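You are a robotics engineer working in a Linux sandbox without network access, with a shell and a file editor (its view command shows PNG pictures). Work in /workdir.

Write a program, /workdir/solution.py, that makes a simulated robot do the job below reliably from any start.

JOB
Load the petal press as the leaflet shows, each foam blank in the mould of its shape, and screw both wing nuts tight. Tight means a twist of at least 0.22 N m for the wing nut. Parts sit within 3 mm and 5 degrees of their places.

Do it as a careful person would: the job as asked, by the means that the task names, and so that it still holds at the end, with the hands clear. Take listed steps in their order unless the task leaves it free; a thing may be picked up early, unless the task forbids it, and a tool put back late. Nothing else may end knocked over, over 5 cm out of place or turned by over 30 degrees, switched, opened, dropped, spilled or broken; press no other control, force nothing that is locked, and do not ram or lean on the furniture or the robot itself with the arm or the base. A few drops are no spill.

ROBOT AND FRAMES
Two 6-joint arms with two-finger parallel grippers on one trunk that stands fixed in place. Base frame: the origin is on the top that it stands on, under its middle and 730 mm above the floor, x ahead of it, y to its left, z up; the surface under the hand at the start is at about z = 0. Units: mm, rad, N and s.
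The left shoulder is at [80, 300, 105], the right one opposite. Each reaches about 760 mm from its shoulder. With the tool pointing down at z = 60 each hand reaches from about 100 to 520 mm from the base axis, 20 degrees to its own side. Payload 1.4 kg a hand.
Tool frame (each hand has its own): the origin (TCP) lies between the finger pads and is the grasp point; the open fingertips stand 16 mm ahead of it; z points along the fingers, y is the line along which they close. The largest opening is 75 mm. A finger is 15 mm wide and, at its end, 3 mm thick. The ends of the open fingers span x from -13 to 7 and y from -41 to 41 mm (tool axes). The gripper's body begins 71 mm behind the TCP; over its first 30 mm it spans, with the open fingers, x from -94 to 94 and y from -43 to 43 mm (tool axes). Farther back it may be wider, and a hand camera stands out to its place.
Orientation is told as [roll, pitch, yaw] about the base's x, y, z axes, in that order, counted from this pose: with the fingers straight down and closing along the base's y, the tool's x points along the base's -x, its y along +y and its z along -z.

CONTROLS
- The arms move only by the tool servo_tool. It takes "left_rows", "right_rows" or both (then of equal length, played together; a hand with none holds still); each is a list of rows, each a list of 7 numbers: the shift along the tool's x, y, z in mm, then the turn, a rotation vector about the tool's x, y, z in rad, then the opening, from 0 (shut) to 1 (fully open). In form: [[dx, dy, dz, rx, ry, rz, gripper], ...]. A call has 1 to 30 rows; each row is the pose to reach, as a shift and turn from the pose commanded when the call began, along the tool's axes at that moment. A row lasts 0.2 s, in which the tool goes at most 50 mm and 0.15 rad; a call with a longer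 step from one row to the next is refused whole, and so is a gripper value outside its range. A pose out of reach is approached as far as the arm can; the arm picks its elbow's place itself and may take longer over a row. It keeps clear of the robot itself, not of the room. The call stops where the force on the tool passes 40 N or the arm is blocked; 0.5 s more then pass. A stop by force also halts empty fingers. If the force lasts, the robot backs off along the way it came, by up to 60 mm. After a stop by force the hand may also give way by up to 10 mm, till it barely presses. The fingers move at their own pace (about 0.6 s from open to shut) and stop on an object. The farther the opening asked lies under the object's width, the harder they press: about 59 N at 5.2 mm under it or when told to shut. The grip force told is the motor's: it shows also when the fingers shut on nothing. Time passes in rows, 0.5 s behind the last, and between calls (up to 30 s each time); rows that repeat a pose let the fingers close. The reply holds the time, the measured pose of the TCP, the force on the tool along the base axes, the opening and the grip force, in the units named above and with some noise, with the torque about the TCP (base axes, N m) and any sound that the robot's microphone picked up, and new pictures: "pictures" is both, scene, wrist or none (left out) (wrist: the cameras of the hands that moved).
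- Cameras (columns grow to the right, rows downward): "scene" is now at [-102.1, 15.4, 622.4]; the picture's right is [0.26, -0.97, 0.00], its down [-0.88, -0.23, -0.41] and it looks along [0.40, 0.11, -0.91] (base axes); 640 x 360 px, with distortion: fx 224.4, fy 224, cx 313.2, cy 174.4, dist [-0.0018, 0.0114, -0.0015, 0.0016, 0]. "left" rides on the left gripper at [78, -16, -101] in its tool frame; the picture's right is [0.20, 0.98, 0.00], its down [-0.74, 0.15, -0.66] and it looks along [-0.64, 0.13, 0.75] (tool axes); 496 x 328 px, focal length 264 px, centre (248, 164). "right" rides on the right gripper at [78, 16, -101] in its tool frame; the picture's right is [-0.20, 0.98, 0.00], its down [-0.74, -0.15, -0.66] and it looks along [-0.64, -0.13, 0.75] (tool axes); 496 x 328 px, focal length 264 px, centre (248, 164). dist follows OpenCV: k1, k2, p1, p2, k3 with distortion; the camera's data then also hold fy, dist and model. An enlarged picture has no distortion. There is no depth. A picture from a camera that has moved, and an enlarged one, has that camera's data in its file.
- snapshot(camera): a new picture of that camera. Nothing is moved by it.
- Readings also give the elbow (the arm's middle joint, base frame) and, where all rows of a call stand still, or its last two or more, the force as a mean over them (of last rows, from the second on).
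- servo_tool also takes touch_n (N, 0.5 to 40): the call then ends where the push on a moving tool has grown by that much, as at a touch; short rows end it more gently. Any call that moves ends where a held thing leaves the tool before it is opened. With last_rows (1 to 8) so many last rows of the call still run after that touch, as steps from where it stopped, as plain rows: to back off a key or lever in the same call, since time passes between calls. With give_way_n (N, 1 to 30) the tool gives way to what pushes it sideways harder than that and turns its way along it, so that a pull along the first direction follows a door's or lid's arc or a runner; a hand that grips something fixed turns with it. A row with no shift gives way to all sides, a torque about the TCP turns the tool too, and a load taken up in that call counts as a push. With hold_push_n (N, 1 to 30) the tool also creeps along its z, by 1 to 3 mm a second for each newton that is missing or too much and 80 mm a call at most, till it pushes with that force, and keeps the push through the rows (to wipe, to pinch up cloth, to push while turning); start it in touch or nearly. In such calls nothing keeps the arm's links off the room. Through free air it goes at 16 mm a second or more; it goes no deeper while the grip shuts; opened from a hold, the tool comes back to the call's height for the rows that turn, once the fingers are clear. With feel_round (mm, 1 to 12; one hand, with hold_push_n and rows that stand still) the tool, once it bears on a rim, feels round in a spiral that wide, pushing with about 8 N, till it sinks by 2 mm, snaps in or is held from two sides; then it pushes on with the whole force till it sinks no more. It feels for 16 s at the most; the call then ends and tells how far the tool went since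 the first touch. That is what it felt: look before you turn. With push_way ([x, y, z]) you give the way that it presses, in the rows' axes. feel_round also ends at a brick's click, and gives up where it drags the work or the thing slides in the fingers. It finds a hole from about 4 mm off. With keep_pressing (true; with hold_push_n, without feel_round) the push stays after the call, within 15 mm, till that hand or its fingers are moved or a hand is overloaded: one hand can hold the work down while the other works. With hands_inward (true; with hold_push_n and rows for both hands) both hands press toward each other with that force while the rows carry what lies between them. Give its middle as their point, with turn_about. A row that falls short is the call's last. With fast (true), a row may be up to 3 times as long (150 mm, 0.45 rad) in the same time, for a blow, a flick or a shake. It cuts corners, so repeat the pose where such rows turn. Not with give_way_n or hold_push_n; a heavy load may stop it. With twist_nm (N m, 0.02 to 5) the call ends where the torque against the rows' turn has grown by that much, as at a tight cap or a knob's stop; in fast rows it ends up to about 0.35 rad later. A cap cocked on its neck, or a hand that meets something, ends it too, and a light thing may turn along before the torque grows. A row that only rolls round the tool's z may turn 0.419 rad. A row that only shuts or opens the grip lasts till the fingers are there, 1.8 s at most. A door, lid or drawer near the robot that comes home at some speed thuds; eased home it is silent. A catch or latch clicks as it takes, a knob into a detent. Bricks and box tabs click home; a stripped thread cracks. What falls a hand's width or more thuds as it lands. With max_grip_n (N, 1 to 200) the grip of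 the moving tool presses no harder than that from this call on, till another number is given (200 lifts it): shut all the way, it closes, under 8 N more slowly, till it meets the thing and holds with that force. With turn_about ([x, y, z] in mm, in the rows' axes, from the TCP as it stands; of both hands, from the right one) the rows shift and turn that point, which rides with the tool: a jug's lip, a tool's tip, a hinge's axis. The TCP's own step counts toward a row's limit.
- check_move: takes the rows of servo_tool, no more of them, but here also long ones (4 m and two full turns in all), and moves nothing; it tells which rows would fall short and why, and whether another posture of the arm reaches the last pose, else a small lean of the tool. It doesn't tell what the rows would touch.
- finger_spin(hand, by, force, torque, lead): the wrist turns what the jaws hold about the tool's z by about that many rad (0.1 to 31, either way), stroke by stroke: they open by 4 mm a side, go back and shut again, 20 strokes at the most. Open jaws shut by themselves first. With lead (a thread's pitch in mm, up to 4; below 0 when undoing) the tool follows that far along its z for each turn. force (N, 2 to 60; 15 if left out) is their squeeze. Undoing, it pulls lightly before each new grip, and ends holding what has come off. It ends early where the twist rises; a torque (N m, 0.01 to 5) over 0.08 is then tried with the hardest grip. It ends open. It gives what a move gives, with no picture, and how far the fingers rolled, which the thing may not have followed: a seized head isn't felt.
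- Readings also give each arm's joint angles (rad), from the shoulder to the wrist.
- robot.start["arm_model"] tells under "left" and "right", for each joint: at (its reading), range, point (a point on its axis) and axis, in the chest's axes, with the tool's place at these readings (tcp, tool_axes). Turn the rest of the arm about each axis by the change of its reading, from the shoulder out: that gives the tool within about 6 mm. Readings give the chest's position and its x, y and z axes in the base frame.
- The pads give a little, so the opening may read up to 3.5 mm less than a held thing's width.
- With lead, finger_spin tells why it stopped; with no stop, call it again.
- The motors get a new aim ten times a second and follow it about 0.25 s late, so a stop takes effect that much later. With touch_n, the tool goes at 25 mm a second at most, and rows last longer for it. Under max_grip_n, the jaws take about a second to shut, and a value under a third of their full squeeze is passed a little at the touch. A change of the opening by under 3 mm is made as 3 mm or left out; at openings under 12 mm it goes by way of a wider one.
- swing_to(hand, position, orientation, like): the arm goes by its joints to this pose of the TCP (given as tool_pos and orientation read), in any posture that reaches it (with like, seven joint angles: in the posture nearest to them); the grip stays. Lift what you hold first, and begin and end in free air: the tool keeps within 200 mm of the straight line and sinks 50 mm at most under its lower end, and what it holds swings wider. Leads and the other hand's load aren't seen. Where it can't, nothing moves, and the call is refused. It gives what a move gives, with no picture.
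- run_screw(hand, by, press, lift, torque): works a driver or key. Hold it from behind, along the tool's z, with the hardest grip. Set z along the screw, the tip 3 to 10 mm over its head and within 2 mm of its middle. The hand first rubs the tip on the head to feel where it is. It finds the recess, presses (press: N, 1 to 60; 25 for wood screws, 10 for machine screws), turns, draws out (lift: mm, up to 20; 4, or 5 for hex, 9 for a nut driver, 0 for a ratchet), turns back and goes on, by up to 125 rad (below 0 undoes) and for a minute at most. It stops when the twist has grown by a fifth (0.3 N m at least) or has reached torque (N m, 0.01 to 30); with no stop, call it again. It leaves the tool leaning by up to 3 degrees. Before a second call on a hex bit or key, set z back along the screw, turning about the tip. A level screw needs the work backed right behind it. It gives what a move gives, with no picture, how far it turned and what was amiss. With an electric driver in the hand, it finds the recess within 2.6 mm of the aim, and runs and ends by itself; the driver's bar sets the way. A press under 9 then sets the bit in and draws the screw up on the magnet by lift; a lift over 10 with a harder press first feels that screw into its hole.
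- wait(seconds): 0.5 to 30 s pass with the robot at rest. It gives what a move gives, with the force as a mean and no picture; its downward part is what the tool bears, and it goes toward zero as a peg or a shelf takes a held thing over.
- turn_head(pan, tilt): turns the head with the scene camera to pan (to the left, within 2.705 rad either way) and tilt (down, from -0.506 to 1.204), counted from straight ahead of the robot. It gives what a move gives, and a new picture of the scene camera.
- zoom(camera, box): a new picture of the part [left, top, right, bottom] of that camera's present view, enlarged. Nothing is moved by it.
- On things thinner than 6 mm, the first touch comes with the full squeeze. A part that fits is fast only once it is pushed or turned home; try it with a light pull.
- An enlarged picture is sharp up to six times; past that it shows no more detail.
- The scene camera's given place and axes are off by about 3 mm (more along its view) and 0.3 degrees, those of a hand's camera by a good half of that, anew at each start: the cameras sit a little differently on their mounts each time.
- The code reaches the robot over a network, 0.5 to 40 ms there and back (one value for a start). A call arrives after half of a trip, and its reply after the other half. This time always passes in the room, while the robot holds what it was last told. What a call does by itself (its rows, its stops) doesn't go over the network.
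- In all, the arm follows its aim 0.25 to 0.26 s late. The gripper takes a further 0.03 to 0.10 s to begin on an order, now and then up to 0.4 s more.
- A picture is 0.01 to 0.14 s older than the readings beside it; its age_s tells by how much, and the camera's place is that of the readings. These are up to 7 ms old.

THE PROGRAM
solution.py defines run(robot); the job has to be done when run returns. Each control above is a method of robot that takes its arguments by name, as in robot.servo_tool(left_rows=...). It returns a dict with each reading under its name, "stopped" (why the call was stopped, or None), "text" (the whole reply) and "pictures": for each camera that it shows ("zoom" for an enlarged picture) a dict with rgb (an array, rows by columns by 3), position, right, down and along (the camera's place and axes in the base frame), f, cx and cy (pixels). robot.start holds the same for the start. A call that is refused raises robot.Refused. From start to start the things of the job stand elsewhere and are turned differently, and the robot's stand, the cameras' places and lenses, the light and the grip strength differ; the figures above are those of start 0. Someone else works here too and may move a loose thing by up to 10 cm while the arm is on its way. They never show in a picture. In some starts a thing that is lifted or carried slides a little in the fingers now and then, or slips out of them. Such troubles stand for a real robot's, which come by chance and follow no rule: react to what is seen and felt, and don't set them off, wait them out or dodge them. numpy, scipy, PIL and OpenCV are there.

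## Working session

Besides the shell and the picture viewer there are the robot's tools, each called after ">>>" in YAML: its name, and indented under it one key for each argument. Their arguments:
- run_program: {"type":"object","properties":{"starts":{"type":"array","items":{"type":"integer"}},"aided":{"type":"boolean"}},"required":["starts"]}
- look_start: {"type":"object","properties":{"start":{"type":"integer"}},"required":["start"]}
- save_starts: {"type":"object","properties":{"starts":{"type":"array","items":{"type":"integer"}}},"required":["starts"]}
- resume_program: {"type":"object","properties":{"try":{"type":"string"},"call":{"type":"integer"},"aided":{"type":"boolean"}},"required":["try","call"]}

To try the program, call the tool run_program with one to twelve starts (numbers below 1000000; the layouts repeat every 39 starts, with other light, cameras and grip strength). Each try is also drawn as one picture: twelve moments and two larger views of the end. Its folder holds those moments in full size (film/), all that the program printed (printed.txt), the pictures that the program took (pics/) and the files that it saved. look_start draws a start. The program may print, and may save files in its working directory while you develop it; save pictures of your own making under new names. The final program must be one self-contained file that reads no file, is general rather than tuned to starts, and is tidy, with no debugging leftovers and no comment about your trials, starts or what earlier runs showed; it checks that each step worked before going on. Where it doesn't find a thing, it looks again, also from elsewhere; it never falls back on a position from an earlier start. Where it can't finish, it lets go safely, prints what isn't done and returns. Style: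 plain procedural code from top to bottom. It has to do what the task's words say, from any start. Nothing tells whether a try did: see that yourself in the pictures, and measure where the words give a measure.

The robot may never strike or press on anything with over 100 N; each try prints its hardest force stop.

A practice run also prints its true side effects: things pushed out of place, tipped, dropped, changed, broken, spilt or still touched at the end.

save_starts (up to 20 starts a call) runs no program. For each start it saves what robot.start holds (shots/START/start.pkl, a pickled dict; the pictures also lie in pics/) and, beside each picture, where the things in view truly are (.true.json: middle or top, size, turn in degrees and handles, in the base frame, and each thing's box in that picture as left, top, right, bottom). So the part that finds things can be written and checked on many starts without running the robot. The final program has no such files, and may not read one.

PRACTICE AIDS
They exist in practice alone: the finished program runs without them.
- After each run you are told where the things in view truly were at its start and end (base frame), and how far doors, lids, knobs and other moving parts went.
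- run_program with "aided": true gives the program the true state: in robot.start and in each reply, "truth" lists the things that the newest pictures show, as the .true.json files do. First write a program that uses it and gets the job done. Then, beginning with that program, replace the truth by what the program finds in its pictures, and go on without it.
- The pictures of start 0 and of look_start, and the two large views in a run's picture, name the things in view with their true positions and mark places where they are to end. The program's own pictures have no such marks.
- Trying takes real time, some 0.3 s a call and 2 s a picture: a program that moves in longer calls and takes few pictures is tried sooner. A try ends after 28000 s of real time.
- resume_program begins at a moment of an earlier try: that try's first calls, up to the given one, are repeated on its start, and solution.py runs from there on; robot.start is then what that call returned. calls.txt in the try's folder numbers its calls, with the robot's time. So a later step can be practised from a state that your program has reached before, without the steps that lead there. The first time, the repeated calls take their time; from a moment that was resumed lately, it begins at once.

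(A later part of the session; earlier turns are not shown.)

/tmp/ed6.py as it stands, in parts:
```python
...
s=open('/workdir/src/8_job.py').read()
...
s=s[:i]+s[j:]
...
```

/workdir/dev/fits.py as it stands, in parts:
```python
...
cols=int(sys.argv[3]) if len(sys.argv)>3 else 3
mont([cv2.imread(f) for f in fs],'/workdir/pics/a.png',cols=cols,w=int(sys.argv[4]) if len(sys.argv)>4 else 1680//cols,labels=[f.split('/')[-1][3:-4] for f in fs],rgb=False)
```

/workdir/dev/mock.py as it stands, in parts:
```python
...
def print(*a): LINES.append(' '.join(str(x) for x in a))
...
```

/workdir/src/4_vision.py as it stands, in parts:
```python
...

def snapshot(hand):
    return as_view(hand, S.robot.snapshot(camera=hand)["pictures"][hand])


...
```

>>> run_program:
  starts: [20,21,22,23,24,25,26,27,28,29,30,31]
  aided: false

```text
start 20: the program ran to its end; ended at 1417 s after 1176 calls; force stops 0; side effects: none; picture: runs/060_start20/film.png
truly, at the start (base frame, mm): press base middle [365.0, 214.0, 59.0], turned -16.0 degrees; petal mould middle [298.0, 636.0, 12.0], turned 106.0 degrees; leaf blank middle [325.0, 385.0, 16.0], turned -90.0 degrees; mould cover middle [500.0, -114.0, 11.0], turned -40.0 degrees; petal mould middle [476.0, 535.0, 12.0], turned -35.0 degrees; lily blank middle [430.0, 385.0, 16.0], turned -90.0 degrees; mould cover middle [325.0, -157.0, 12.0], turned -90.0 degrees; petal mould middle [160.0, 613.0, 12.0], turned 70.0 degrees; tulip blank middle [220.0, 385.0, 16.0], turned -90.0 degrees; mould cover middle [202.0, -215.0, 12.0], turned -59.0 degrees; clamp bar middle [395.0, 18.0, 13.0], turned -6.0 degrees; washer middle [265.0, 35.0, 15.0], turned 90.0 degrees; washer middle [265.0, -27.0, 15.0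], turned 90.0 degrees; wing nut middle [151.0, -37.0, 9.0], turned -108.0 degrees; wing nut middle [155.0, -93.0, 9.0], turned -3.0 degrees; leaflet middle [593.0, 195.0, 133.0], turned -90.0 degrees
truly, at the end (base frame, mm): press base middle [365.0, 214.0, 59.0], turned -16.0 degrees; petal mould middle [366.0, 215.0, 20.0], turned -16.0 degrees; mould cover middle [364.0, 214.0, 32.0], turned 164.0 degrees; petal mould middle [366.0, 214.0, 44.0], turned -16.0 degrees; mould cover middle [365.0, 214.0, 59.0], turned -16.0 degrees; petal mould middle [366.0, 214.0, 71.0], turned -16.0 degrees; mould cover middle [366.0, 215.0, 83.0], turned -16.0 degrees; clamp bar middle [405.0, 54.0, 13.0], turned -13.0 degrees; washer middle [432.0, 195.0, 90.0], turned 164.0 degrees; washer middle [265.0, -27.0, 15.0], turned 90.0 degrees; wing nut middle [151.0, -37.0, 9.0], turned -108.0 degrees; wing nut middle [155.0, -93.0, 9.0], turned -3.0 degrees
Trying again: the orange mould isn't in its place
Trying again: the lily isn't in its place
Trying again: the lily isn't in its place
Trying again: the teal mould isn't where it was
Trying again: the washer 1 isn't in its place
Trying again: the washer 1 isn't to be found
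Trying again: the washer 1 isn't to be found
Trying again: the washer 1 is out of reach
Trying again: the washer 1 is out of reach
Trying again: the washer 1 is out of reach
Trying again: the washer 1 is out of reach
Trying again: the washer 1 is out of reach
Trying again: the washer 1 is out of reach
Giving up: the washer 1 is out of reach
Not done (not in place, or not tight): washer 1, washer 2, nut 1, nut 2

start 21: the program ran to its end; ended at 1752 s after 1043 calls; force stops 0; side effects: none; picture: runs/060_start21/film.png
truly, at the start (base frame, mm): press base middle [417.0, 199.0, 59.0], turned -158.0 degrees; petal mould middle [359.0, 605.0, 12.0], turned 93.0 degrees; leaf blank middle [358.0, 406.0, 16.0], turned -93.0 degrees; mould cover middle [530.0, -116.0, 12.0], turned -128.0 degrees; petal mould middle [518.0, 609.0, 12.0], turned -137.0 degrees; lily blank middle [463.0, 400.0, 16.0], turned -93.0 degrees; mould cover middle [383.0, -150.0, 12.0], turned -81.0 degrees; petal mould middle [208.0, 574.0, 12.0], turned 33.0 degrees; mould cover middle [278.0, -193.0, 12.0], turned 96.0 degrees; clamp bar middle [440.0, 5.0, 13.0], turned 0.0 degrees; washer middle [315.0, 35.0, 15.0], turned 90.0 degrees; washer middle [315.0, -27.0, 15.0], turned 90.0 degrees; wing nut middle [110.0, 19.0, 9.0], turned 49.0 degrees; wing nut middle [264.0, -16.0, 15.0], turned -6.0 degrees; parts board middle [375.0, -95.0, 7.0], turned -90.0 degrees; parts board middle [364.0, 506.0, 7.0], turned -93.0 degrees
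truly, at the end (base frame, mm): press base middle [417.0, 199.0, 59.0], turned -158.0 degrees; petal mould middle [417.0, 199.0, 20.0], turned 22.0 degrees; mould cover middle [416.0, 199.0, 32.0], turned 22.0 degrees; petal mould middle [417.0, 199.0, 44.0], turned -159.0 degrees; mould cover middle [416.0, 199.0, 56.0], turned 22.0 degrees; petal mould middle [417.0, 199.0, 68.0], turned 22.0 degrees; mould cover middle [416.0, 199.0, 80.0], turned -159.0 degrees; clamp bar middle [417.0, 200.0, 92.0], turned 21.0 degrees; washer middle [351.0, 174.0, 100.0], turned 169.0 degrees; wing nut middle [352.0, 173.0, 112.0], turned -155.0 degrees; wing nut middle [482.0, 225.0, 112.0], turned -178.0 degrees
Trying again: the fingers have missed the nut 1
Trying again: the nut 2 isn't where it was
Trying again: the fingers have missed the nut 2
Trying again: the nut 2 needs another grasp
The press is loaded and both wing nuts are tight.

start 22: the program ran to its end; ended at 1579 s after 954 calls; force stops 0; side effects: none; picture: runs/060_start22/film.png
truly, at the start (base frame, mm): press base middle [251.0, 220.0, 59.0], turned -163.0 degrees; petal mould middle [298.0, 662.0, 12.0], turned 90.0 degrees; leaf blank middle [291.0, 406.0, 16.0], turned -93.0 degrees; mould cover middle [463.0, -37.0, 12.0], turned -164.0 degrees; petal mould middle [433.0, 580.0, 12.0], turned -98.0 degrees; lily blank middle [396.0, 401.0, 16.0], turned -93.0 degrees; mould cover middle [416.0, -183.0, 12.0], turned -136.0 degrees; petal mould middle [162.0, 602.0, 12.0], turned 132.0 degrees; mould cover middle [231.0, -146.0, 12.0], turned -176.0 degrees; clamp bar middle [390.0, 55.0, 13.0], turned 0.0 degrees; washer middle [265.0, 85.0, 15.0], turned 90.0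 degrees; washer middle [265.0, 23.0, 15.0], turned 90.0 degrees; wing nut middle [153.0, 103.0, 9.0], turned 91.0 degrees; wing nut middle [92.0, 45.0, 9.0], turned -145.0 degrees; leaflet middle [593.0, 245.0, 133.0], turned -90.0 degrees; parts board middle [296.0, 506.0, 7.0], turned -93.0 degrees
truly, at the end (base frame, mm): press base middle [251.0, 220.0, 59.0], turned -163.0 degrees; petal mould middle [250.0, 221.0, 20.0], turned 17.0 degrees; mould cover middle [251.0, 220.0, 32.0], turned -163.0 degrees; petal mould middle [250.0, 221.0, 44.0], turned -163.0 degrees; mould cover middle [250.0, 221.0, 56.0], turned -163.0 degrees; petal mould middle [250.0, 220.0, 68.0], turned 17.0 degrees; mould cover middle [250.0, 221.0, 80.0], turned -163.0 degrees; clamp bar middle [250.0, 221.0, 92.0], turned 17.0 degrees; washer middle [184.0, 201.0, 100.0], turned 77.0 degrees; washer middle [317.0, 241.0, 100.0], turned -50.0 degrees; wing nut middle [318.0, 241.0, 112.0], turned 116.0 degrees; wing nut middle [184.0, 200.0, 112.0], turned 76.0 degrees
Trying again: the tulip has slipped out of the fingers
The press is loaded and both wing nuts are tight.

start 23: the program ran to its end; ended at 1674 s after 1019 calls; force stops 0; side effects: none; picture: runs/060_start23/film.png
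truly, at the start (base frame, mm): press base middle [354.0, 108.0, 59.0], turned -156.0 degrees; petal mould middle [369.0, 460.0, 12.0], turned -92.0 degrees; leaf blank middle [363.0, 298.0, 16.0], turned -92.0 degrees; mould cover middle [536.0, -259.0, 12.0], turned 145.0 degrees; petal mould middle [460.0, 441.0, 12.0], turned 104.0 degrees; lily blank middle [468.0, 295.0, 16.0], turned -92.0 degrees; mould cover middle [380.0, -290.0, 12.0], turned 72.0 degrees; petal mould middle [185.0, 451.0, 11.0], turned -173.0 degrees; tulip blank middle [258.0, 302.0, 16.0], turned -92.0 degrees; mould cover middle [267.0, -297.0, 12.0], turned 79.0 degrees; clamp bar middle [440.0, -95.0, 13.0], turned 0.0 degrees; washer middle [315.0, -65.0, 15.0], turned 90.0 degrees; washer middle [315.0, -127.0, 15.0], turned 90.0 degrees; wing nut middle [275.0, -121.0, 15.0], turned -96.0 degrees; wing nut middle [77.0, -97.0, 9.0], turned 28.0 degrees; parts board middle [367.0, 398.0, 7.0], turned -92.0 degrees
truly, at the end (base frame, mm): press base middle [353.0, 108.0, 59.0], turned -156.0 degrees; petal mould middle [352.0, 108.0, 20.0], turned -156.0 degrees; mould cover middle [354.0, 107.0, 32.0], turned -157.0 degrees; petal mould middle [353.0, 108.0, 44.0], turned -157.0 degrees; mould cover middle [354.0, 108.0, 56.0], turned 23.0 degrees; petal mould middle [353.0, 107.0, 68.0], turned -157.0 degrees; mould cover middle [354.0, 108.0, 80.0], turned 23.0 degrees; clamp bar middle [353.0, 108.0, 93.0], turned 24.0 degrees; washer middle [289.0, 81.0, 100.0], turned 43.0 degrees; wing nut middle [418.0, 136.0, 112.0], turned 178.0 degrees; wing nut middle [289.0, 80.0, 112.0], turned 176.0 degrees
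The press is loaded and both wing nuts are tight.

start 24: the program ran to its end; ended at 1738 s after 1089 calls; force stops 0; side effects: none; picture: runs/060_start24/film.png
truly, at the start (base frame, mm): press base middle [396.0, 200.0, 59.0], turned -141.0 degrees; petal mould middle [364.0, 550.0, 12.0], turned -93.0 degrees; leaf blank middle [355.0, 389.0, 16.0], turned -93.0 degrees; mould cover middle [503.0, -182.0, 12.0], turned 101.0 degrees; petal mould middle [505.0, 575.0, 12.0], turned 59.0 degrees; lily blank middle [460.0, 383.0, 16.0], turned -93.0 degrees; mould cover middle [341.0, -245.0, 12.0], turned 1.0 degrees; petal mould middle [180.0, 509.0, 11.0], turned -26.0 degrees; tulip blank middle [250.0, 395.0, 16.0], turned -93.0 degrees; mould cover middle [155.0, -164.0, 10.0], turned -45.0 degrees; clamp bar middle [424.0, -24.0, 13.0], turned 1.0 degrees; washer middle [299.0, 4.0, 15.0], turned 91.0 degrees; washer middle [299.0, -58.0, 15.0], turned 91.0 degrees; wing nut middle [160.0, 58.0, 9.0], turned 107.0 degrees; wing nut middle [229.0, -25.0, 15.0], turned 157.0 degrees; parts board middle [360.0, -125.0, 7.0], turned -89.0 degrees
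truly, at the end (base frame, mm): press base middle [396.0, 200.0, 59.0], turned -141.0 degrees; petal mould middle [395.0, 200.0, 20.0], turned -141.0 degrees; mould cover middle [397.0, 200.0, 32.0], turned 39.0 degrees; petal mould middle [396.0, 199.0, 44.0], turned 39.0 degrees; mould cover middle [396.0, 199.0, 56.0], turned 39.0 degrees; petal mould middle [396.0, 199.0, 68.0], turned 39.0 degrees; mould cover middle [396.0, 199.0, 80.0], turned 39.0 degrees; clamp bar middle [395.0, 200.0, 93.0], turned 39.0 degrees; washer middle [450.0, 244.0, 100.0], turned -13.0 degrees; washer middle [342.0, 156.0, 100.0], turned 108.0 degrees; wing nut middle [341.0, 156.0, 112.0], turned 125.0 degrees; wing nut middle [451.0, 244.0, 112.0], turned 106.0 degrees
Trying again: the blue cover isn't in its place
Trying again: the bar isn't in its place
The press is loaded and both wing nuts are tight.

start 25: the program ran to its end; ended at 1569 s after 960 calls; force stops 0; side effects: none; picture: runs/060_start25/film.png
truly, at the start (base frame, mm): press base middle [284.0, 230.0, 59.0], turned 10.0 degrees; petal mould middle [354.0, 580.0, 12.0], turned -87.0 degrees; leaf blank middle [364.0, 418.0, 16.0], turned -87.0 degrees; mould cover middle [526.0, -183.0, 12.0], turned -16.0 degrees; petal mould middle [482.0, 614.0, 12.0], turned -63.0 degrees; lily blank middle [468.0, 424.0, 16.0], turned -87.0 degrees; mould cover middle [429.0, -37.0, 12.0], turned -176.0 degrees; petal mould middle [88.0, 509.0, 6.0], turned -50.0 degrees; mould cover middle [179.0, -136.0, 10.0], turned -58.0 degrees; clamp bar middle [440.0, 55.0, 13.0], turned 0.0 degrees; washer middle [315.0, 85.0, 15.0], turned 90.0 degrees; washer middle [315.0, 23.0, 15.0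], turned 90.0 degrees; wing nut middle [204.0, -8.0, 9.0], turned -7.0 degrees; wing nut middle [145.0, 73.0, 9.0], turned -9.0 degrees; leaflet middle [643.0, 245.0, 133.0], turned -90.0 degrees; parts board middle [358.0, 518.0, 7.0], turned -87.0 degrees
truly, at the end (base frame, mm): press base middle [284.0, 229.0, 59.0], turned 10.0 degrees; petal mould middle [283.0, 230.0, 20.0], turned -171.0 degrees; mould cover middle [283.0, 230.0, 32.0], turned 10.0 degrees; petal mould middle [283.0, 230.0, 44.0], turned -170.0 degrees; mould cover middle [283.0, 229.0, 56.0], turned -170.0 degrees; petal mould middle [283.0, 230.0, 68.0], turned -170.0 degrees; mould cover middle [283.0, 229.0, 79.0], turned 10.0 degrees; clamp bar middle [283.0, 229.0, 92.0], turned 10.0 degrees; washer middle [215.0, 218.0, 100.0], turned 46.0 degrees; washer middle [352.0, 241.0, 100.0], turned 121.0 degrees; wing nut middle [353.0, 241.0, 112.0], turned -178.0 degrees; wing nut middle [215.0, 218.0, 112.0], turned 142.0 degrees
Trying again: the right arm was stopped on its way
Trying again: the right arm was stopped on its way
Trying again: the right arm was stopped on its way
Trying again: the right arm was stopped on its way
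The press is loaded and both wing nuts are tight.

start 26: the program ran to its end; ended at 338 s after 251 calls; force stops 0; side effects: none; picture: runs/060_start26/film.png
truly, at the start (base frame, mm): press base middle [335.0, 206.0, 59.0], turned -165.0 degrees; petal mould middle [301.0, 538.0, 12.0], turned 88.0 degrees; leaf blank middle [305.0, 390.0, 16.0], turned -91.0 degrees; mould cover middle [434.0, -209.0, 12.0], turned -118.0 degrees; petal mould middle [442.0, 541.0, 12.0], turned -87.0 degrees; lily blank middle [410.0, 387.0, 16.0], turned -91.0 degrees; mould cover middle [325.0, -157.0, 12.0], turned -90.0 degrees; petal mould middle [154.0, 577.0, 12.0], turned 140.0 degrees; mould cover middle [220.0, -157.0, 12.0], turned -90.0 degrees; clamp bar middle [390.0, 5.0, 13.0], turned 0.0 degrees; washer middle [265.0, 35.0, 15.0], turned 90.0 degrees; washer middle [265.0, -27.0, 15.0], turned 90.0 degrees; wing nut middle [55.0, -78.0, 9.0], turned -74.0 degrees; wing nut middle [190.0, 22.0, 15.0], turned 130.0 degrees; leaflet middle [593.0, 195.0, 133.0], turned -90.0 degrees; parts board middle [325.0, -95.0, 7.0], turned -90.0 degrees
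truly, at the end (base frame, mm): press base middle [335.0, 206.0, 59.0], turned -165.0 degrees; petal mould middle [334.0, 205.0, 20.0], turned 15.0 degrees; mould cover middle [334.0, 206.0, 32.0], turned 15.0 degrees; petal mould middle [334.0, 206.0, 44.0], turned -165.0 degrees; lily blank middle [410.0, 387.0, 16.0], turned -91.0 degrees; mould cover middle [325.0, -157.0, 12.0], turned -90.0 degrees; petal mould middle [154.0, 577.0, 12.0], turned 140.0 degrees; tulip blank middle [200.0, 392.0, 16.0], turned -91.0 degrees; mould cover middle [220.0, -157.0, 12.0], turned -90.0 degrees; clamp bar middle [390.0, 5.0, 13.0], turned 0.0 degrees; washer middle [265.0, 35.0, 15.0], turned 90.0 degrees; washer middle [265.0, -27.0, 15.0], turned 90.0 degrees; wing nut middle [55.0, -78.0, 9.0], turned -74.0 degrees; wing nut middle [188.0, 24.0, 14.0], turned 130.0 degrees
Trying again: the lily is out of reach
Trying again: the lily is out of reach
Trying again: the lily is out of reach
Trying again: the lily is out of reach
Trying again: the lily is out of reach
Trying again: the lily is out of reach
Trying again: the lily is out of reach
Trying again: the lily is out of reach
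Trying again: the lily is out of reach
Giving up: the lily is out of reach
Not done (not in place, or not tight): lily, orange cover, teal mould, tulip, teal cover, bar, washer 1, washer 2, nut 1, nut 2

start 27: the program ran to its end; ended at 2005 s after 1232 calls; force stops 0; side effects: none; picture: runs/060_start27/film.png
truly, at the start (base frame, mm): press base middle [373.0, 201.0, 59.0], turned 165.0 degrees; petal mould middle [362.0, 528.0, 12.0], turned -93.0 degrees; leaf blank middle [353.0, 366.0, 16.0], turned -93.0 degrees; mould cover middle [483.0, -235.0, 12.0], turned -72.0 degrees; petal mould middle [512.0, 600.0, 12.0], turned 68.0 degrees; lily blank middle [457.0, 360.0, 16.0], turned -93.0 degrees; mould cover middle [351.0, -163.0, 12.0], turned 95.0 degrees; petal mould middle [225.0, 550.0, 12.0], turned 53.0 degrees; tulip blank middle [248.0, 372.0, 16.0], turned -93.0 degrees; mould cover middle [270.0, -157.0, 12.0], turned -90.0 degrees; clamp bar middle [440.0, 5.0, 13.0], turned 0.0 degrees; washer middle [315.0, 35.0, 15.0], turned 90.0 degrees; washer middle [315.0, -27.0, 15.0], turned 90.0 degrees; wing nut middle [211.0, 73.0, 7.0], turned 176.0 degrees; wing nut middle [119.0, -106.0, 9.0], turned -88.0 degrees; parts board middle [358.0, 466.0, 7.0], turned -93.0 degrees
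truly, at the end (base frame, mm): press base middle [373.0, 201.0, 59.0], turned 165.0 degrees; petal mould middle [373.0, 201.0, 20.0], turned 165.0 degrees; mould cover middle [373.0, 201.0, 32.0], turned -15.0 degrees; petal mould middle [373.0, 201.0, 44.0], turned -15.0 degrees; mould cover middle [373.0, 201.0, 56.0], turned 165.0 degrees; petal mould middle [373.0, 201.0, 68.0], turned -15.0 degrees; mould cover middle [373.0, 201.0, 80.0], turned -15.0 degrees; clamp bar middle [373.0, 201.0, 93.0], turned -15.0 degrees; washer middle [441.0, 183.0, 100.0], turned -102.0 degrees; washer middle [306.0, 220.0, 101.0], turned -45.0 degrees; wing nut middle [441.0, 183.0, 112.0], turned 171.0 degrees; wing nut middle [306.0, 220.0, 112.0], turned 169.0 degrees
Trying again: the orange cover isn't where it was
Trying again: the nut 2 isn't where it was
The press is loaded and both wing nuts are tight.

start 28: the program ran to its end; ended at 2048 s after 1257 calls; force stops 0; side effects: none; picture: runs/060_start28/film.png
truly, at the start (base frame, mm): press base middle [270.0, 97.0, 59.0], turned 23.0 degrees; petal mould middle [356.0, 469.0, 12.0], turned -72.0 degrees; leaf blank middle [348.0, 300.0, 16.0], turned -95.0 degrees; mould cover middle [475.0, -308.0, 12.0], turned 37.0 degrees; petal mould middle [500.0, 519.0, 12.0], turned -73.0 degrees; lily blank middle [453.0, 290.0, 16.0], turned -95.0 degrees; mould cover middle [341.0, -256.0, 12.0], turned -93.0 degrees; petal mould middle [166.0, 485.0, 10.0], turned 162.0 degrees; tulip blank middle [244.0, 309.0, 16.0], turned -95.0 degrees; mould cover middle [210.0, -345.0, 12.0], turned 112.0 degrees; clamp bar middle [406.0, -89.0, 13.0], turned 141.0 degrees; washer middle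 [292.0, -61.0, 15.0], turned 87.0 degrees; washer middle [289.0, -123.0, 15.0], turned 87.0 degrees; wing nut middle [219.0, -35.0, 15.0], turned -62.0 degrees; wing nut middle [230.0, -187.0, 15.0], turned -36.0 degrees; parts board middle [357.0, 399.0, 7.0], turned -95.0 degrees
truly, at the end (base frame, mm): press base middle [270.0, 97.0, 59.0], turned 23.0 degrees; petal mould middle [271.0, 97.0, 20.0], turned 23.0 degrees; mould cover middle [270.0, 96.0, 32.0], turned 23.0 degrees; petal mould middle [270.0, 97.0, 44.0], turned -157.0 degrees; mould cover middle [271.0, 96.0, 56.0], turned -157.0 degrees; petal mould middle [269.0, 97.0, 68.0], turned -157.0 degrees; mould cover middle [271.0, 96.0, 80.0], turned -157.0 degrees; clamp bar middle [270.0, 97.0, 92.0], turned -157.0 degrees; washer middle [205.0, 70.0, 100.0], turned -71.0 degrees; wing nut middle [335.0, 124.0, 112.0], turned 171.0 degrees; wing nut middle [206.0, 69.0, 112.0], turned 160.0 degrees
Trying again: the nut 1 needs another grasp
Trying again: the nut 2 isn't where it was
The press is loaded and both wing nuts are tight.

start 29: the program ran to its end; ended at 1756 s after 1077 calls; force stops 0; side effects: none; picture: runs/060_start29/film.png
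truly, at the start (base frame, mm): press base middle [283.0, 53.0, 59.0], turned -1.0 degrees; petal mould middle [356.0, 539.0, 12.0], turned -97.0 degrees; leaf blank middle [356.0, 308.0, 16.0], turned -87.0 degrees; mould cover middle [509.0, -337.0, 12.0], turned 146.0 degrees; petal mould middle [510.0, 468.0, 12.0], turned 0.0 degrees; lily blank middle [461.0, 312.0, 16.0], turned -87.0 degrees; mould cover middle [375.0, -257.0, 12.0], turned -90.0 degrees; petal mould middle [208.0, 459.0, 12.0], turned 55.0 degrees; tulip blank middle [251.0, 303.0, 16.0], turned -87.0 degrees; mould cover middle [270.0, -257.0, 12.0], turned -90.0 degrees; clamp bar middle [458.0, -39.0, 13.0], turned -73.0 degrees; washer middle [315.0, -65.0, 15.0], turned 90.0 degrees; washer middle [315.0, -127.0, 15.0], turned 90.0 degrees; wing nut middle [161.0, -296.0, 9.0], turned 59.0 degrees; wing nut middle [68.0, -101.0, 9.0], turned -154.0 degrees; parts board middle [375.0, -195.0, 7.0], turned -90.0 degrees
truly, at the end (base frame, mm): press base middle [283.0, 53.0, 59.0], turned -1.0 degrees; petal mould middle [282.0, 53.0, 20.0], turned 179.0 degrees; mould cover middle [283.0, 54.0, 32.0], turned 179.0 degrees; petal mould middle [282.0, 54.0, 44.0], turned -1.0 degrees; mould cover middle [282.0, 53.0, 56.0], turned 179.0 degrees; petal mould middle [283.0, 54.0, 68.0], turned 0.0 degrees; mould cover middle [283.0, 53.0, 80.0], turned 180.0 degrees; clamp bar middle [282.0, 54.0, 93.0], turned -1.0 degrees; washer middle [353.0, 52.0, 100.0], turned 54.0 degrees; washer middle [213.0, 54.0, 100.0], turned -25.0 degrees; wing nut middle [353.0, 53.0, 112.0], turned 34.0 degrees; wing nut middle [213.0, 54.0, 112.0], turned 61.0 degrees
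The press is loaded and both wing nuts are tight.

start 30: the program ran to its end; ended at 2268 s after 1507 calls; force stops 0; side effects: none; picture: runs/060_start30/film.png
truly, at the start (base frame, mm): press base middle [399.0, 120.0, 59.0], turned 150.0 degrees; petal mould middle [363.0, 475.0, 12.0], turned -95.0 degrees; leaf blank middle [348.0, 314.0, 16.0], turned -95.0 degrees; mould cover middle [478.0, -300.0, 12.0], turned 93.0 degrees; petal mould middle [492.0, 475.0, 12.0], turned -127.0 degrees; lily blank middle [452.0, 304.0, 16.0], turned -95.0 degrees; mould cover middle [366.0, -237.0, 12.0], turned -92.0 degrees; petal mould middle [212.0, 518.0, 12.0], turned 105.0 degrees; tulip blank middle [243.0, 324.0, 16.0], turned -95.0 degrees; mould cover middle [235.0, -236.0, 12.0], turned 167.0 degrees; clamp bar middle [437.0, -77.0, 13.0], turned -2.0 degrees; washer middle [313.0, -42.0, 15.0], turned 88.0 degrees; washer middle [311.0, -104.0, 15.0], turned 88.0 degrees; wing nut middle [261.0, -32.0, 15.0], turned 97.0 degrees; wing nut middle [44.0, -82.0, 9.0], turned 155.0 degrees; parts board middle [357.0, 413.0, 7.0], turned -95.0 degrees
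truly, at the end (base frame, mm): press base middle [399.0, 121.0, 59.0], turned 150.0 degrees; petal mould middle [398.0, 120.0, 20.0], turned 150.0 degrees; mould cover middle [399.0, 121.0, 32.0], turned 150.0 degrees; petal mould middle [398.0, 121.0, 44.0], turned 150.0 degrees; mould cover middle [399.0, 121.0, 56.0], turned -31.0 degrees; petal mould middle [399.0, 120.0, 68.0], turned -30.0 degrees; mould cover middle [399.0, 121.0, 80.0], turned -30.0 degrees; clamp bar middle [399.0, 121.0, 93.0], turned -30.0 degrees; washer middle [459.0, 85.0, 100.0], turned -91.0 degrees; washer middle [339.0, 156.0, 100.0], turned -53.0 degrees; wing nut middle [459.0, 85.0, 112.0], turned 60.0 degrees; wing nut middle [338.0, 156.0, 112.0], turned 25.0 degrees
Trying again: the nut 1 isn't where it was
Trying again: the nut 1 won't go on the studs
Trying again: the nut 2 won't go on the studs
Trying again: the nut 2 won't go on the studs
The press is loaded and both wing nuts are tight.

start 31: the program ran to its end; ended at 1622 s after 972 calls; force stops 0; side effects: none; picture: runs/060_start31/film.png
truly, at the start (base frame, mm): press base middle [242.0, 89.0, 59.0], turned 110.0 degrees; petal mould middle [301.0, 462.0, 12.0], turned -86.0 degrees; leaf blank middle [313.0, 301.0, 16.0], turned -86.0 degrees; mould cover middle [485.0, -290.0, 12.0], turned 15.0 degrees; petal mould middle [461.0, 447.0, 12.0], turned 2.0 degrees; lily blank middle [418.0, 308.0, 16.0], turned -86.0 degrees; mould cover middle [321.0, -298.0, 12.0], turned 91.0 degrees; petal mould middle [168.0, 539.0, 12.0], turned 141.0 degrees; tulip blank middle [208.0, 293.0, 16.0], turned -86.0 degrees; mould cover middle [246.0, -309.0, 12.0], turned -93.0 degrees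; clamp bar middle [411.0, -11.0, 12.0], turned 105.0 degrees; washer middle [265.0, -65.0, 15.0], turned 90.0 degrees; washer middle [265.0, -127.0, 15.0], turned 90.0 degrees; wing nut middle [46.0, -152.0, 9.0], turned 97.0 degrees; wing nut middle [155.0, -98.0, 8.0], turned 157.0 degrees; parts board middle [325.0, -195.0, 7.0], turned -90.0 degrees
truly, at the end (base frame, mm): press base middle [242.0, 89.0, 59.0], turned 110.0 degrees; petal mould middle [241.0, 90.0, 20.0], turned 110.0 degrees; mould cover middle [242.0, 90.0, 32.0], turned 110.0 degrees; petal mould middle [241.0, 90.0, 44.0], turned -70.0 degrees; mould cover middle [243.0, 89.0, 56.0], turned 110.0 degrees; petal mould middle [241.0, 90.0, 68.0], turned -70.0 degrees; mould cover middle [242.0, 89.0, 80.0], turned -70.0 degrees; clamp bar middle [242.0, 90.0, 92.0], turned 110.0 degrees; washer middle [265.0, 24.0, 100.0], turned -43.0 degrees; washer middle [218.0, 155.0, 100.0], turned 50.0 degrees; wing nut middle [266.0, 23.0, 112.0], turned 78.0 degrees; wing nut middle [218.0, 155.0, 112.0], turned 50.0 degrees
The press is loaded and both wing nuts are tight.
```

View /workdir/runs/060_start20/film.png

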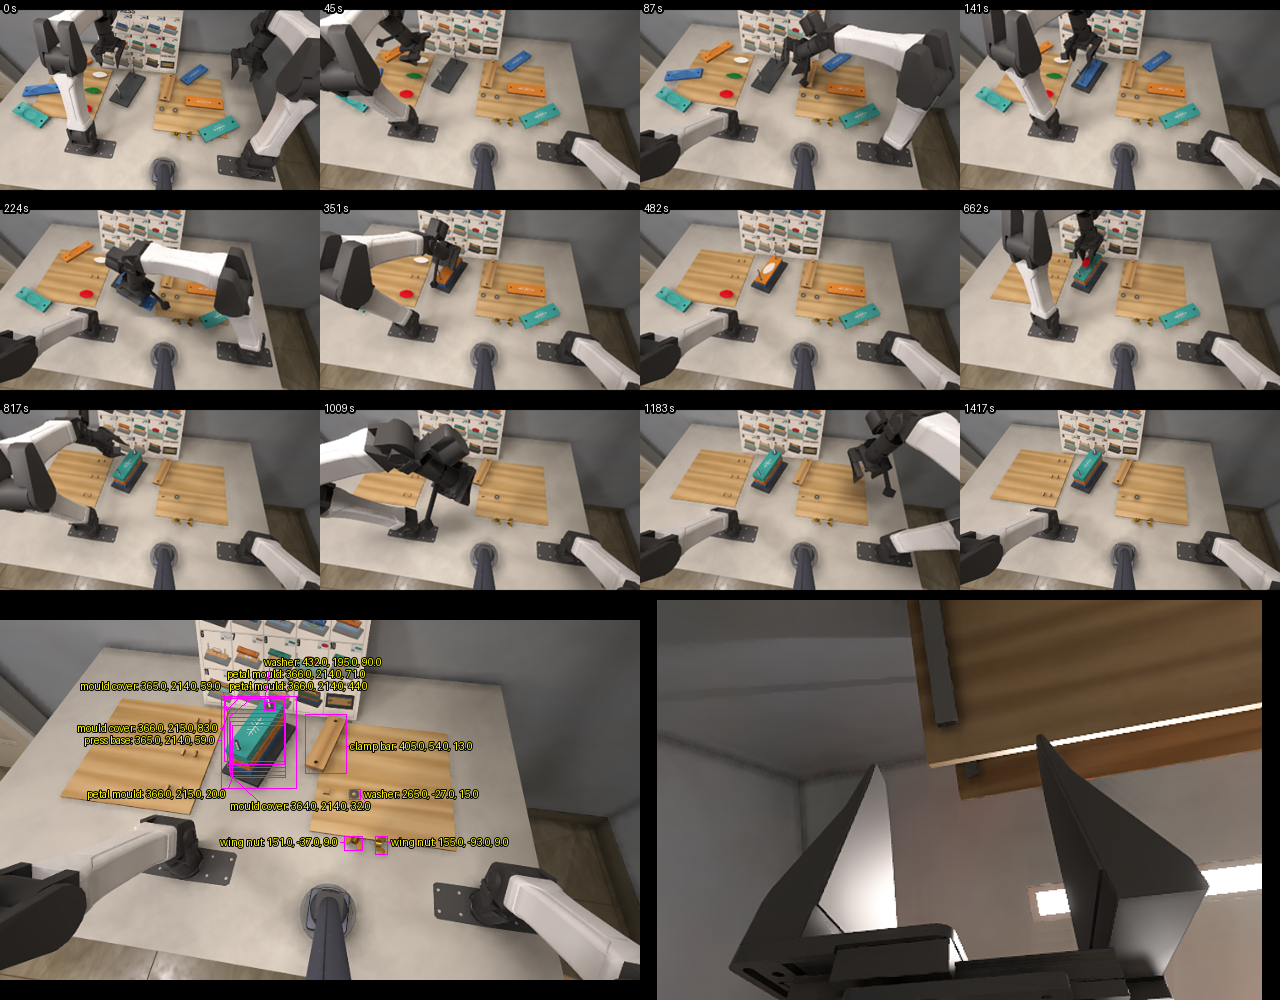

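```bash
cd /workdir; ls runs/060_start20 | head; ls runs/060_start20/pics | wc -l; ls runs/060_start20/pics | tail -5; sed -n 1,6p runs/060_start20/calls.txt | cut -c1-200; grep -c . runs/060_start20/calls.txt; cat dev/debug.py
```

```text
calls.txt
film
film.png
pics
printed.txt
solution.py
1092
997_zoom.png
998_zoom.json
998_zoom.png
999_zoom.json
999_zoom.png
1 1.1 s turn_head
2 1.8 s swing_to
3 6.2 s servo_tool
4 6.9 s swing_to
5 11.3 s servo_tool
6 11.3 s zoom
1176


# ================================================================ development helpers
import pickle, time
np.set_printoptions(precision=2, suppress=True, linewidth=200)
DBG = SimpleNamespace(n=0, save=True, truth={})


def fmt(d):
    return np.r_[d[:3], d[3:] / DEG]


def debug_fit(view, name, body, Z, found, chi):
    DBG.n += 1
    ok = hasattr(found, "d")
    print(f"   fit#{DBG.n} {view.camera} {name}: " + (f"q={found.quality:.2f} n={found.count} chi={chi:.1f} d={fmt(found.d)}" if ok else "not in view"))
    if not DBG.save:
        return
    im = cv2.resize(view.rgb, None, fx=2, fy=2, interpolation=cv2.INTER_CUBIC)
    bl = blockers_for(view, name)
    for T, col in ((Z, (255, 0, 255)),) + (((nudge(Z, found.d), (0, 255, 0)),) if ok else ()):
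        E, _ = visible_edges(view, body, T, bl)
        for u, v in project(view, apply(T, E[:, :3])) * 2:
            im[int(v) - 1:int(v) + 1, int(u) - 1:int(u) + 1] = col
    cv2.imwrite(f"fit{DBG.n:03d}_{name.replace(' ', '_')}.jpg", im[..., ::-1], [1, 85])


def dev_start(robot):
    S.robot, S.reply = robot, robot.start
    start_arms()
    start_filter()
    S.lenses = {c: as_view(c, robot.start["pictures"][c]) for c in robot.start["pictures"]}


def truth_things(robot, noise=1.0):
    """Things from the practice truth, as a survey would give them."""
    rng = np.random.default_rng(0)
    seen = {}
    for t in DBG.all_truth:
        seen[(t["name"], tuple(t["centre"]))] = t
    L = list(seen.values())
    def of(n, key): return sorted([t for t in L if t["name"] == n], key=key)
    named = {"base": of("press base", lambda t: 0)[0], "bar": of("clamp bar", lambda t: 0)[0]}
    for n in BLANKS:
        if of(n + " blank", lambda t: 0): named[n] = of(n + " blank", lambda t: 0)[0]
    named.update(zip(("teal mould", "blue mould", "orange mould"), of("petal mould", lambda t: t["centre"][0])))
    named.update(zip(("teal cover", "orange cover", "blue cover"), of("mould cover", lambda t: t["centre"][0])))
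    named.update(zip(("washer 1", "washer 2"), of("washer", lambda t: -t["centre"][1])))
    named.update(zip(("nut 1", "nut 2"), of("wing nut", lambda t: -t["centre"][1])))
    DBG.named = named
    for n, t in named.items():
        T = pose(t["centre"], (0, 0, t["yaw"] * DEG))
        sig = spread(2, 2, 2, 4, 4, 2)
        if n.startswith("nut"):
            T = T @ turn(x=np.pi / 2) @ shift(z=-11) @ turn(z=np.pi / 2); sig = spread(2, 2, 2, 5, 3, 12)
        else:
            T = T @ shift(z=-t["size"][2] / 2)
        if n == "base": sig = spread(2, 2, 0.2, 0.05, 0.05, 1)
        set_thing(n, T, sig)


def gather_truth(reply):
    DBG.all_truth = getattr(DBG, "all_truth", []) + list(reply.get("truth") or [])


def show_truth(reply, *words):
    for t in reply.get("truth") or []:
        if any(w in t["name"] for w in words):
            print("   TRUTH", {k: v for k, v in t.items() if k not in ("box", "size")})


def show_state(hand):
    sd = np.sqrt(np.diag(S.P))
    for key in (hand + " zeros", hand + " sag"):
        print("  ", key, S.x[S.slot[key]] / DEG, "+-", sd[S.slot[key]] / DEG)
    print("   foot", S.x[S.slot[hand + " foot"]], "+-", sd[S.slot[hand + " foot"]])
    for key in (hand + " mount", "scene"):
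        print("  ", key, fmt(S.x[S.slot[key]]), "+-", fmt(sd[S.slot[key]]))


def show_thing(name):
    T = thing_pose(name); sd = np.sqrt(np.diag(S.P))[S.slot[name]]
    print("   THING", name, T[:3, 3], "yaw", round(heading(T) / DEG, 1), "z-axis", T[:3, 2], "+-", fmt(sd))


import builtins
LOG = open("log.txt", "w") if __name__ != "offline" else None


def print(*a):
    if LOG is None:
        return builtins.print(*a)
    builtins.print(*a, file=LOG, flush=True)
    if a and isinstance(a[0], str) and a[0].startswith(("!", "Giving", "Not done", "The ")):
        builtins.print(*a)


def show_rel(a, b):
    D = inv(thing_pose(b)) @ thing_pose(a)
    if D[0, 0] < 0: D = D @ turn(z=np.pi)
    print(f"   REL {a} on {b}", fmt(between(pose(), D)))


def dev_setup(robot, hands=("left",)):
    dev_start(robot)
    gather_truth(robot.start)
    for hand in HANDS:
        travel(hand, PARKED)
    r = take_reply(robot.turn_head(pan=0.15, tilt=1.05))
    gather_truth(r)
    S.lenses["scene"] = as_view("scene", r["pictures"]["scene"])
    truth_things(robot)
    for n in S.things:
        observe(zoom("scene", apply(thing_pose(n), SHAPES[n].points)), n)


def checkpoint(tag):
    state = {k: v for k, v in vars(S).items() if k not in ("robot",)}
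    def plain(v):
        if isinstance(v, SimpleNamespace): return v
        return v
    state["reply"] = {k: v for k, v in S.reply.items() if k != "pictures"}
    pickle.dump((state, vars(DBG)), open(f"{tag}.pkl", "wb"))
    print("CHECKPOINT", tag, "time", S.reply["time_s"])


def restore(robot, path):
    state, dbg = pickle.load(open(path, "rb"))
    vars(S).update(state); vars(DBG).update(dbg); S.robot = robot


def forces(hand="left"):
    r = S.reply
    return f"t={r['time_s']:.0f} F={np.array(r[hand + '_contact_force'])} M={np.array(r[hand + '_wrist_torque'])} w={r[hand + '_width']} g={r[hand + '_gripper_force']}"
```

```bash
cd /workdir && cat > dev/sheet.py <<'EOF'
"""python3 dev/sheet.py RUNDIR t0 t1 [cols] [w] [every] : pictures the program took between two robot times -> pics/a.png"""
import sys,glob,re,os,cv2,numpy as np
d=glob.glob('/workdir/runs/'+sys.argv[1]+'*')[0]; t0,t1=map(float,sys.argv[2:4])
cols=int(sys.argv[4]) if len(sys.argv)>4 else 5; w=int(sys.argv[5]) if len(sys.argv)>5 else 300; every=int(sys.argv[6]) if len(sys.argv)>6 else 1
calls=[l.split() for l in open(d+'/calls.txt')]
shots=[(int(c[0]),float(c[1]),c[3]) for c in calls if c[3] in('zoom','snapshot','turn_head')]
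files=sorted(glob.glob(d+'/pics/*.png'),key=lambda f:(int(os.path.basename(f).split('_')[0]),f))
files=[f for f in files if not os.path.basename(f).startswith('000')]
byn={int(os.path.basename(f).split('_')[0]):f for f in files}
print(len(shots),len(files),max(byn))
pairs=list(zip(shots,files)) if len(shots)==len(files) else [(s,byn[s[0]]) for s in shots if s[0] in byn]
ims=[]
for (n,t,k),f in pairs:
    if t0<=t<=t1:
        im=cv2.imread(f); im=cv2.resize(im,(w,int(w*0.66)),interpolation=cv2.INTER_AREA)
        cv2.putText(im,f'{os.path.basename(f)[:-4]} {t:.0f}s',(2,12),0,0.42,(0,255,255),1); ims.append(im)
ims=ims[::every]; print(len(ims))
while len(ims)%cols: ims.append(np.zeros_like(ims[0]))
cv2.imwrite('/workdir/pics/a.png',np.vstack([np.hstack(ims[i:i+cols]) for i in range(0,len(ims),cols)]))
EOF
python3 dev/sheet.py 060_start20 345 530 7 220
```

```text
543 543 1236
61
```

View /workdir/pics/a.png

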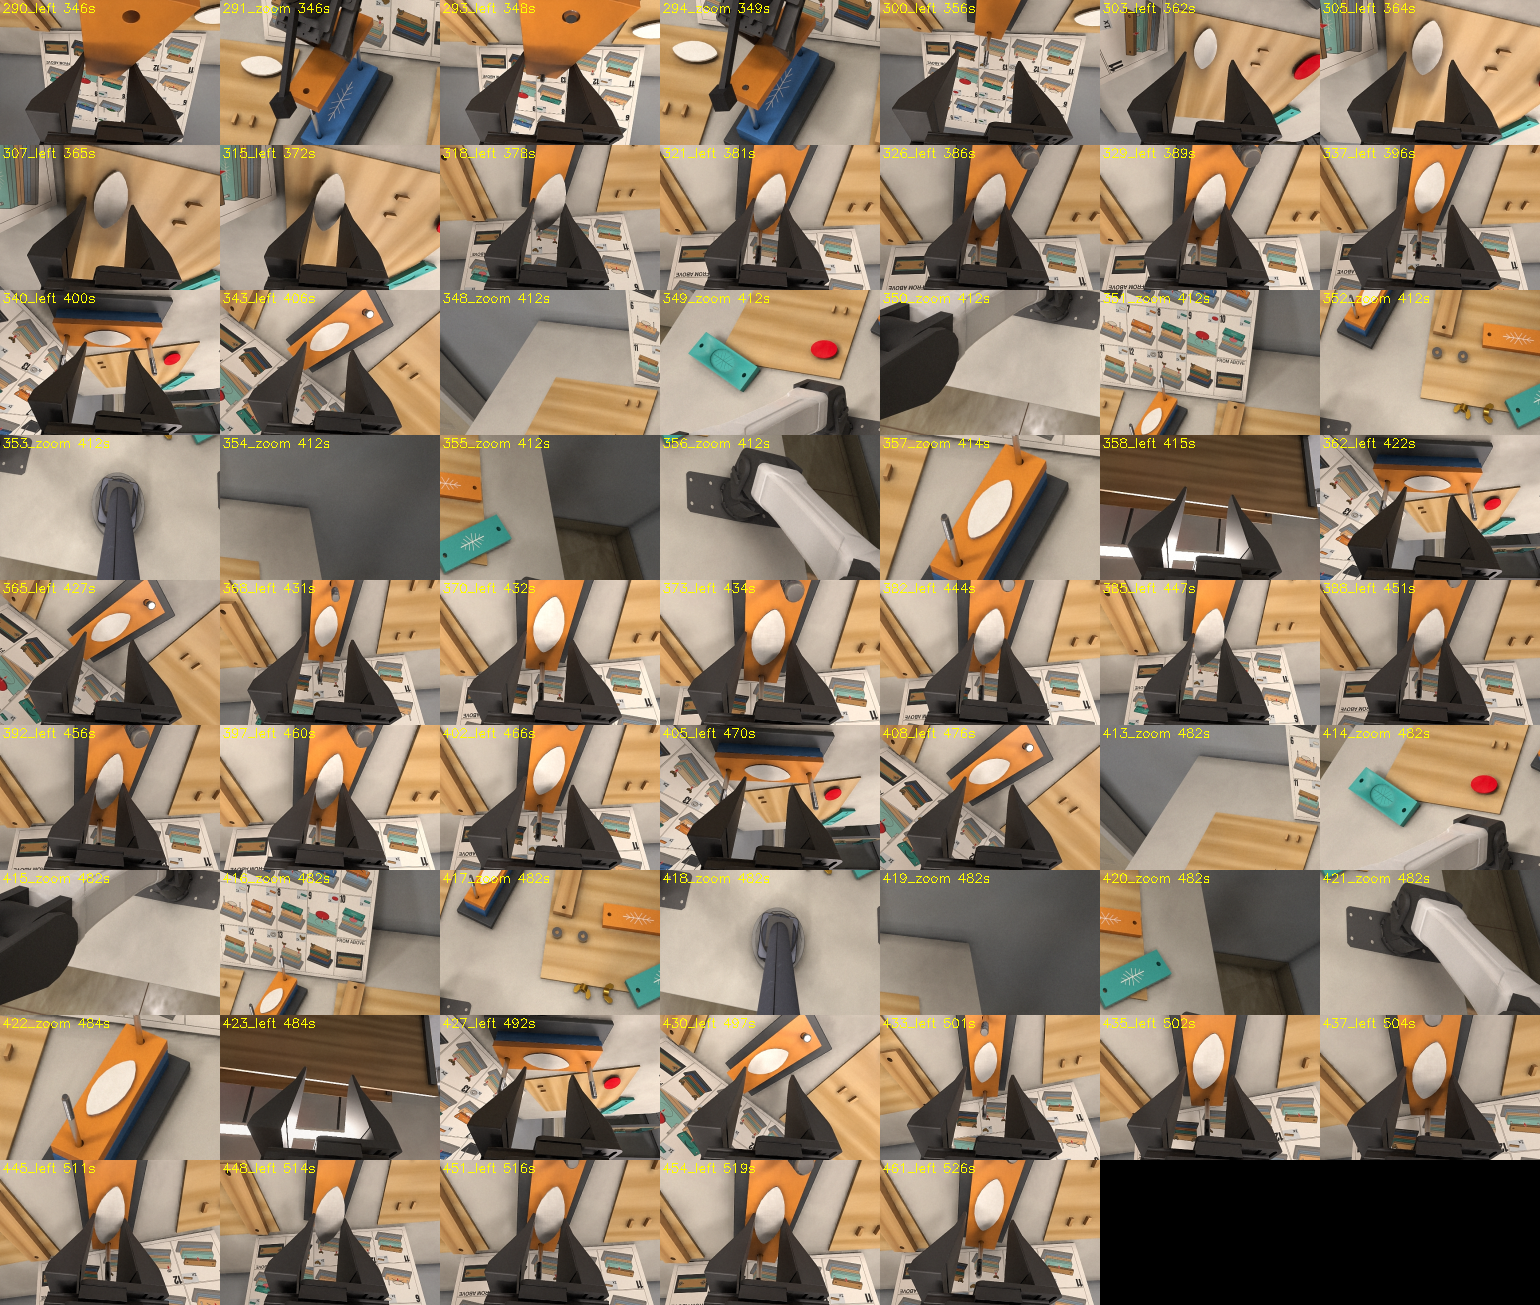

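```bash
cd /workdir/runs/060_start20/pics && python3 - <<'EOF'
import cv2,numpy as np
def c(f,box,s):
    im=cv2.imread(f); x0,y0,x1,y1=box
    return cv2.resize(im[y0:y1,x0:x1],(420,480),interpolation=cv2.INTER_CUBIC)
print(cv2.imread('357_zoom.png').shape)
a=[c('337_left.png',(170,0,345,200),3),c('402_left.png',(170,0,345,200),3),c('461_left.png',(170,0,345,200),3)]
b=[c('357_zoom.png',(200,50,440,324),3),c('422_zoom.png',(200,50,440,324),3),c('454_left.png',(170,20,345,220),3)]
cv2.imwrite('/workdir/pics/a.png',np.vstack([np.hstack(a),np.hstack(b)]))
EOF
```

```text
(358, 640, 3)
```

View /workdir/pics/a.png

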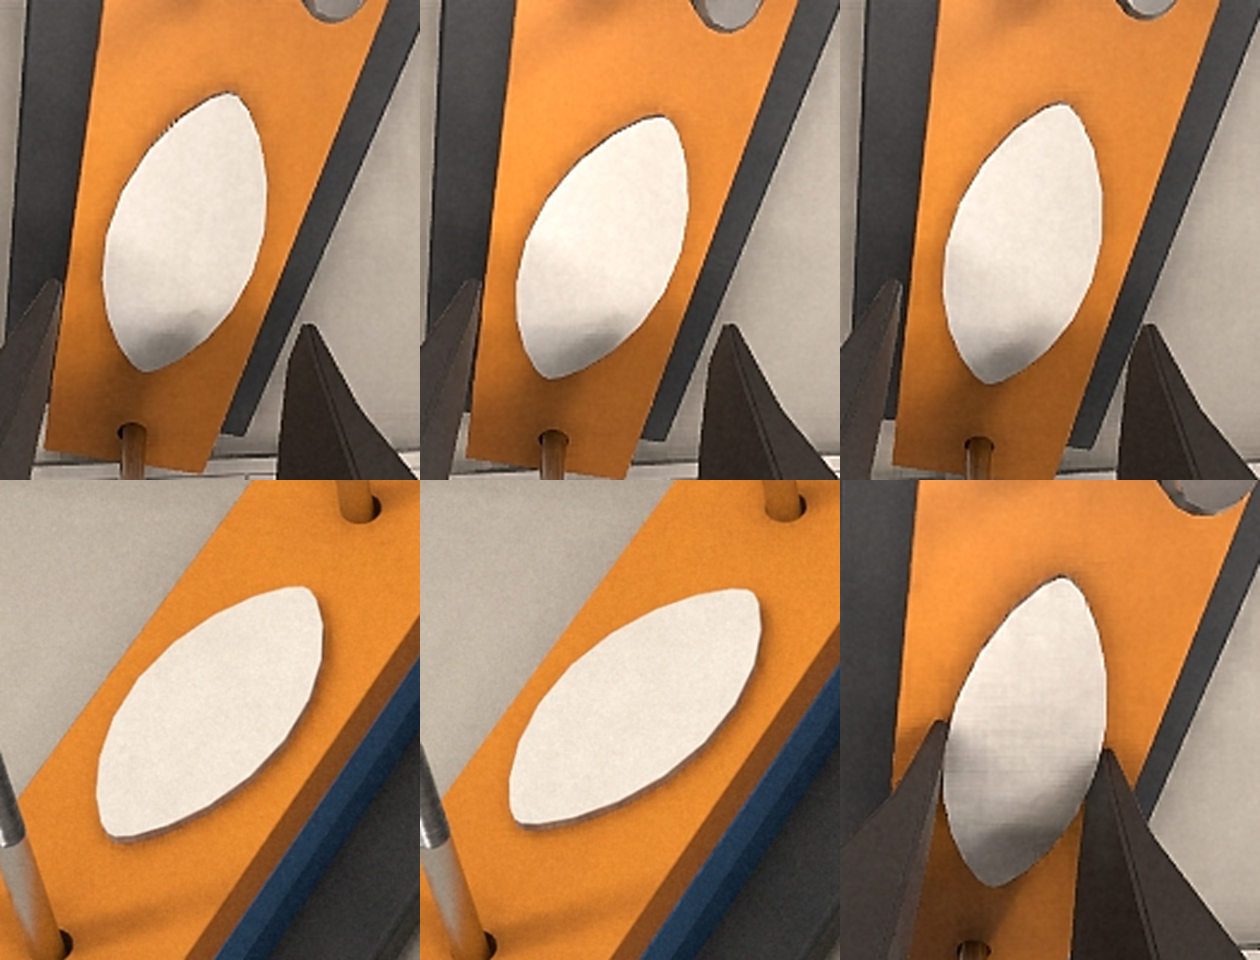

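```bash
cd /workdir && python3 dev/sheet.py 060_start20 668 800 7 220
```

```text
543 543 1236
28
```

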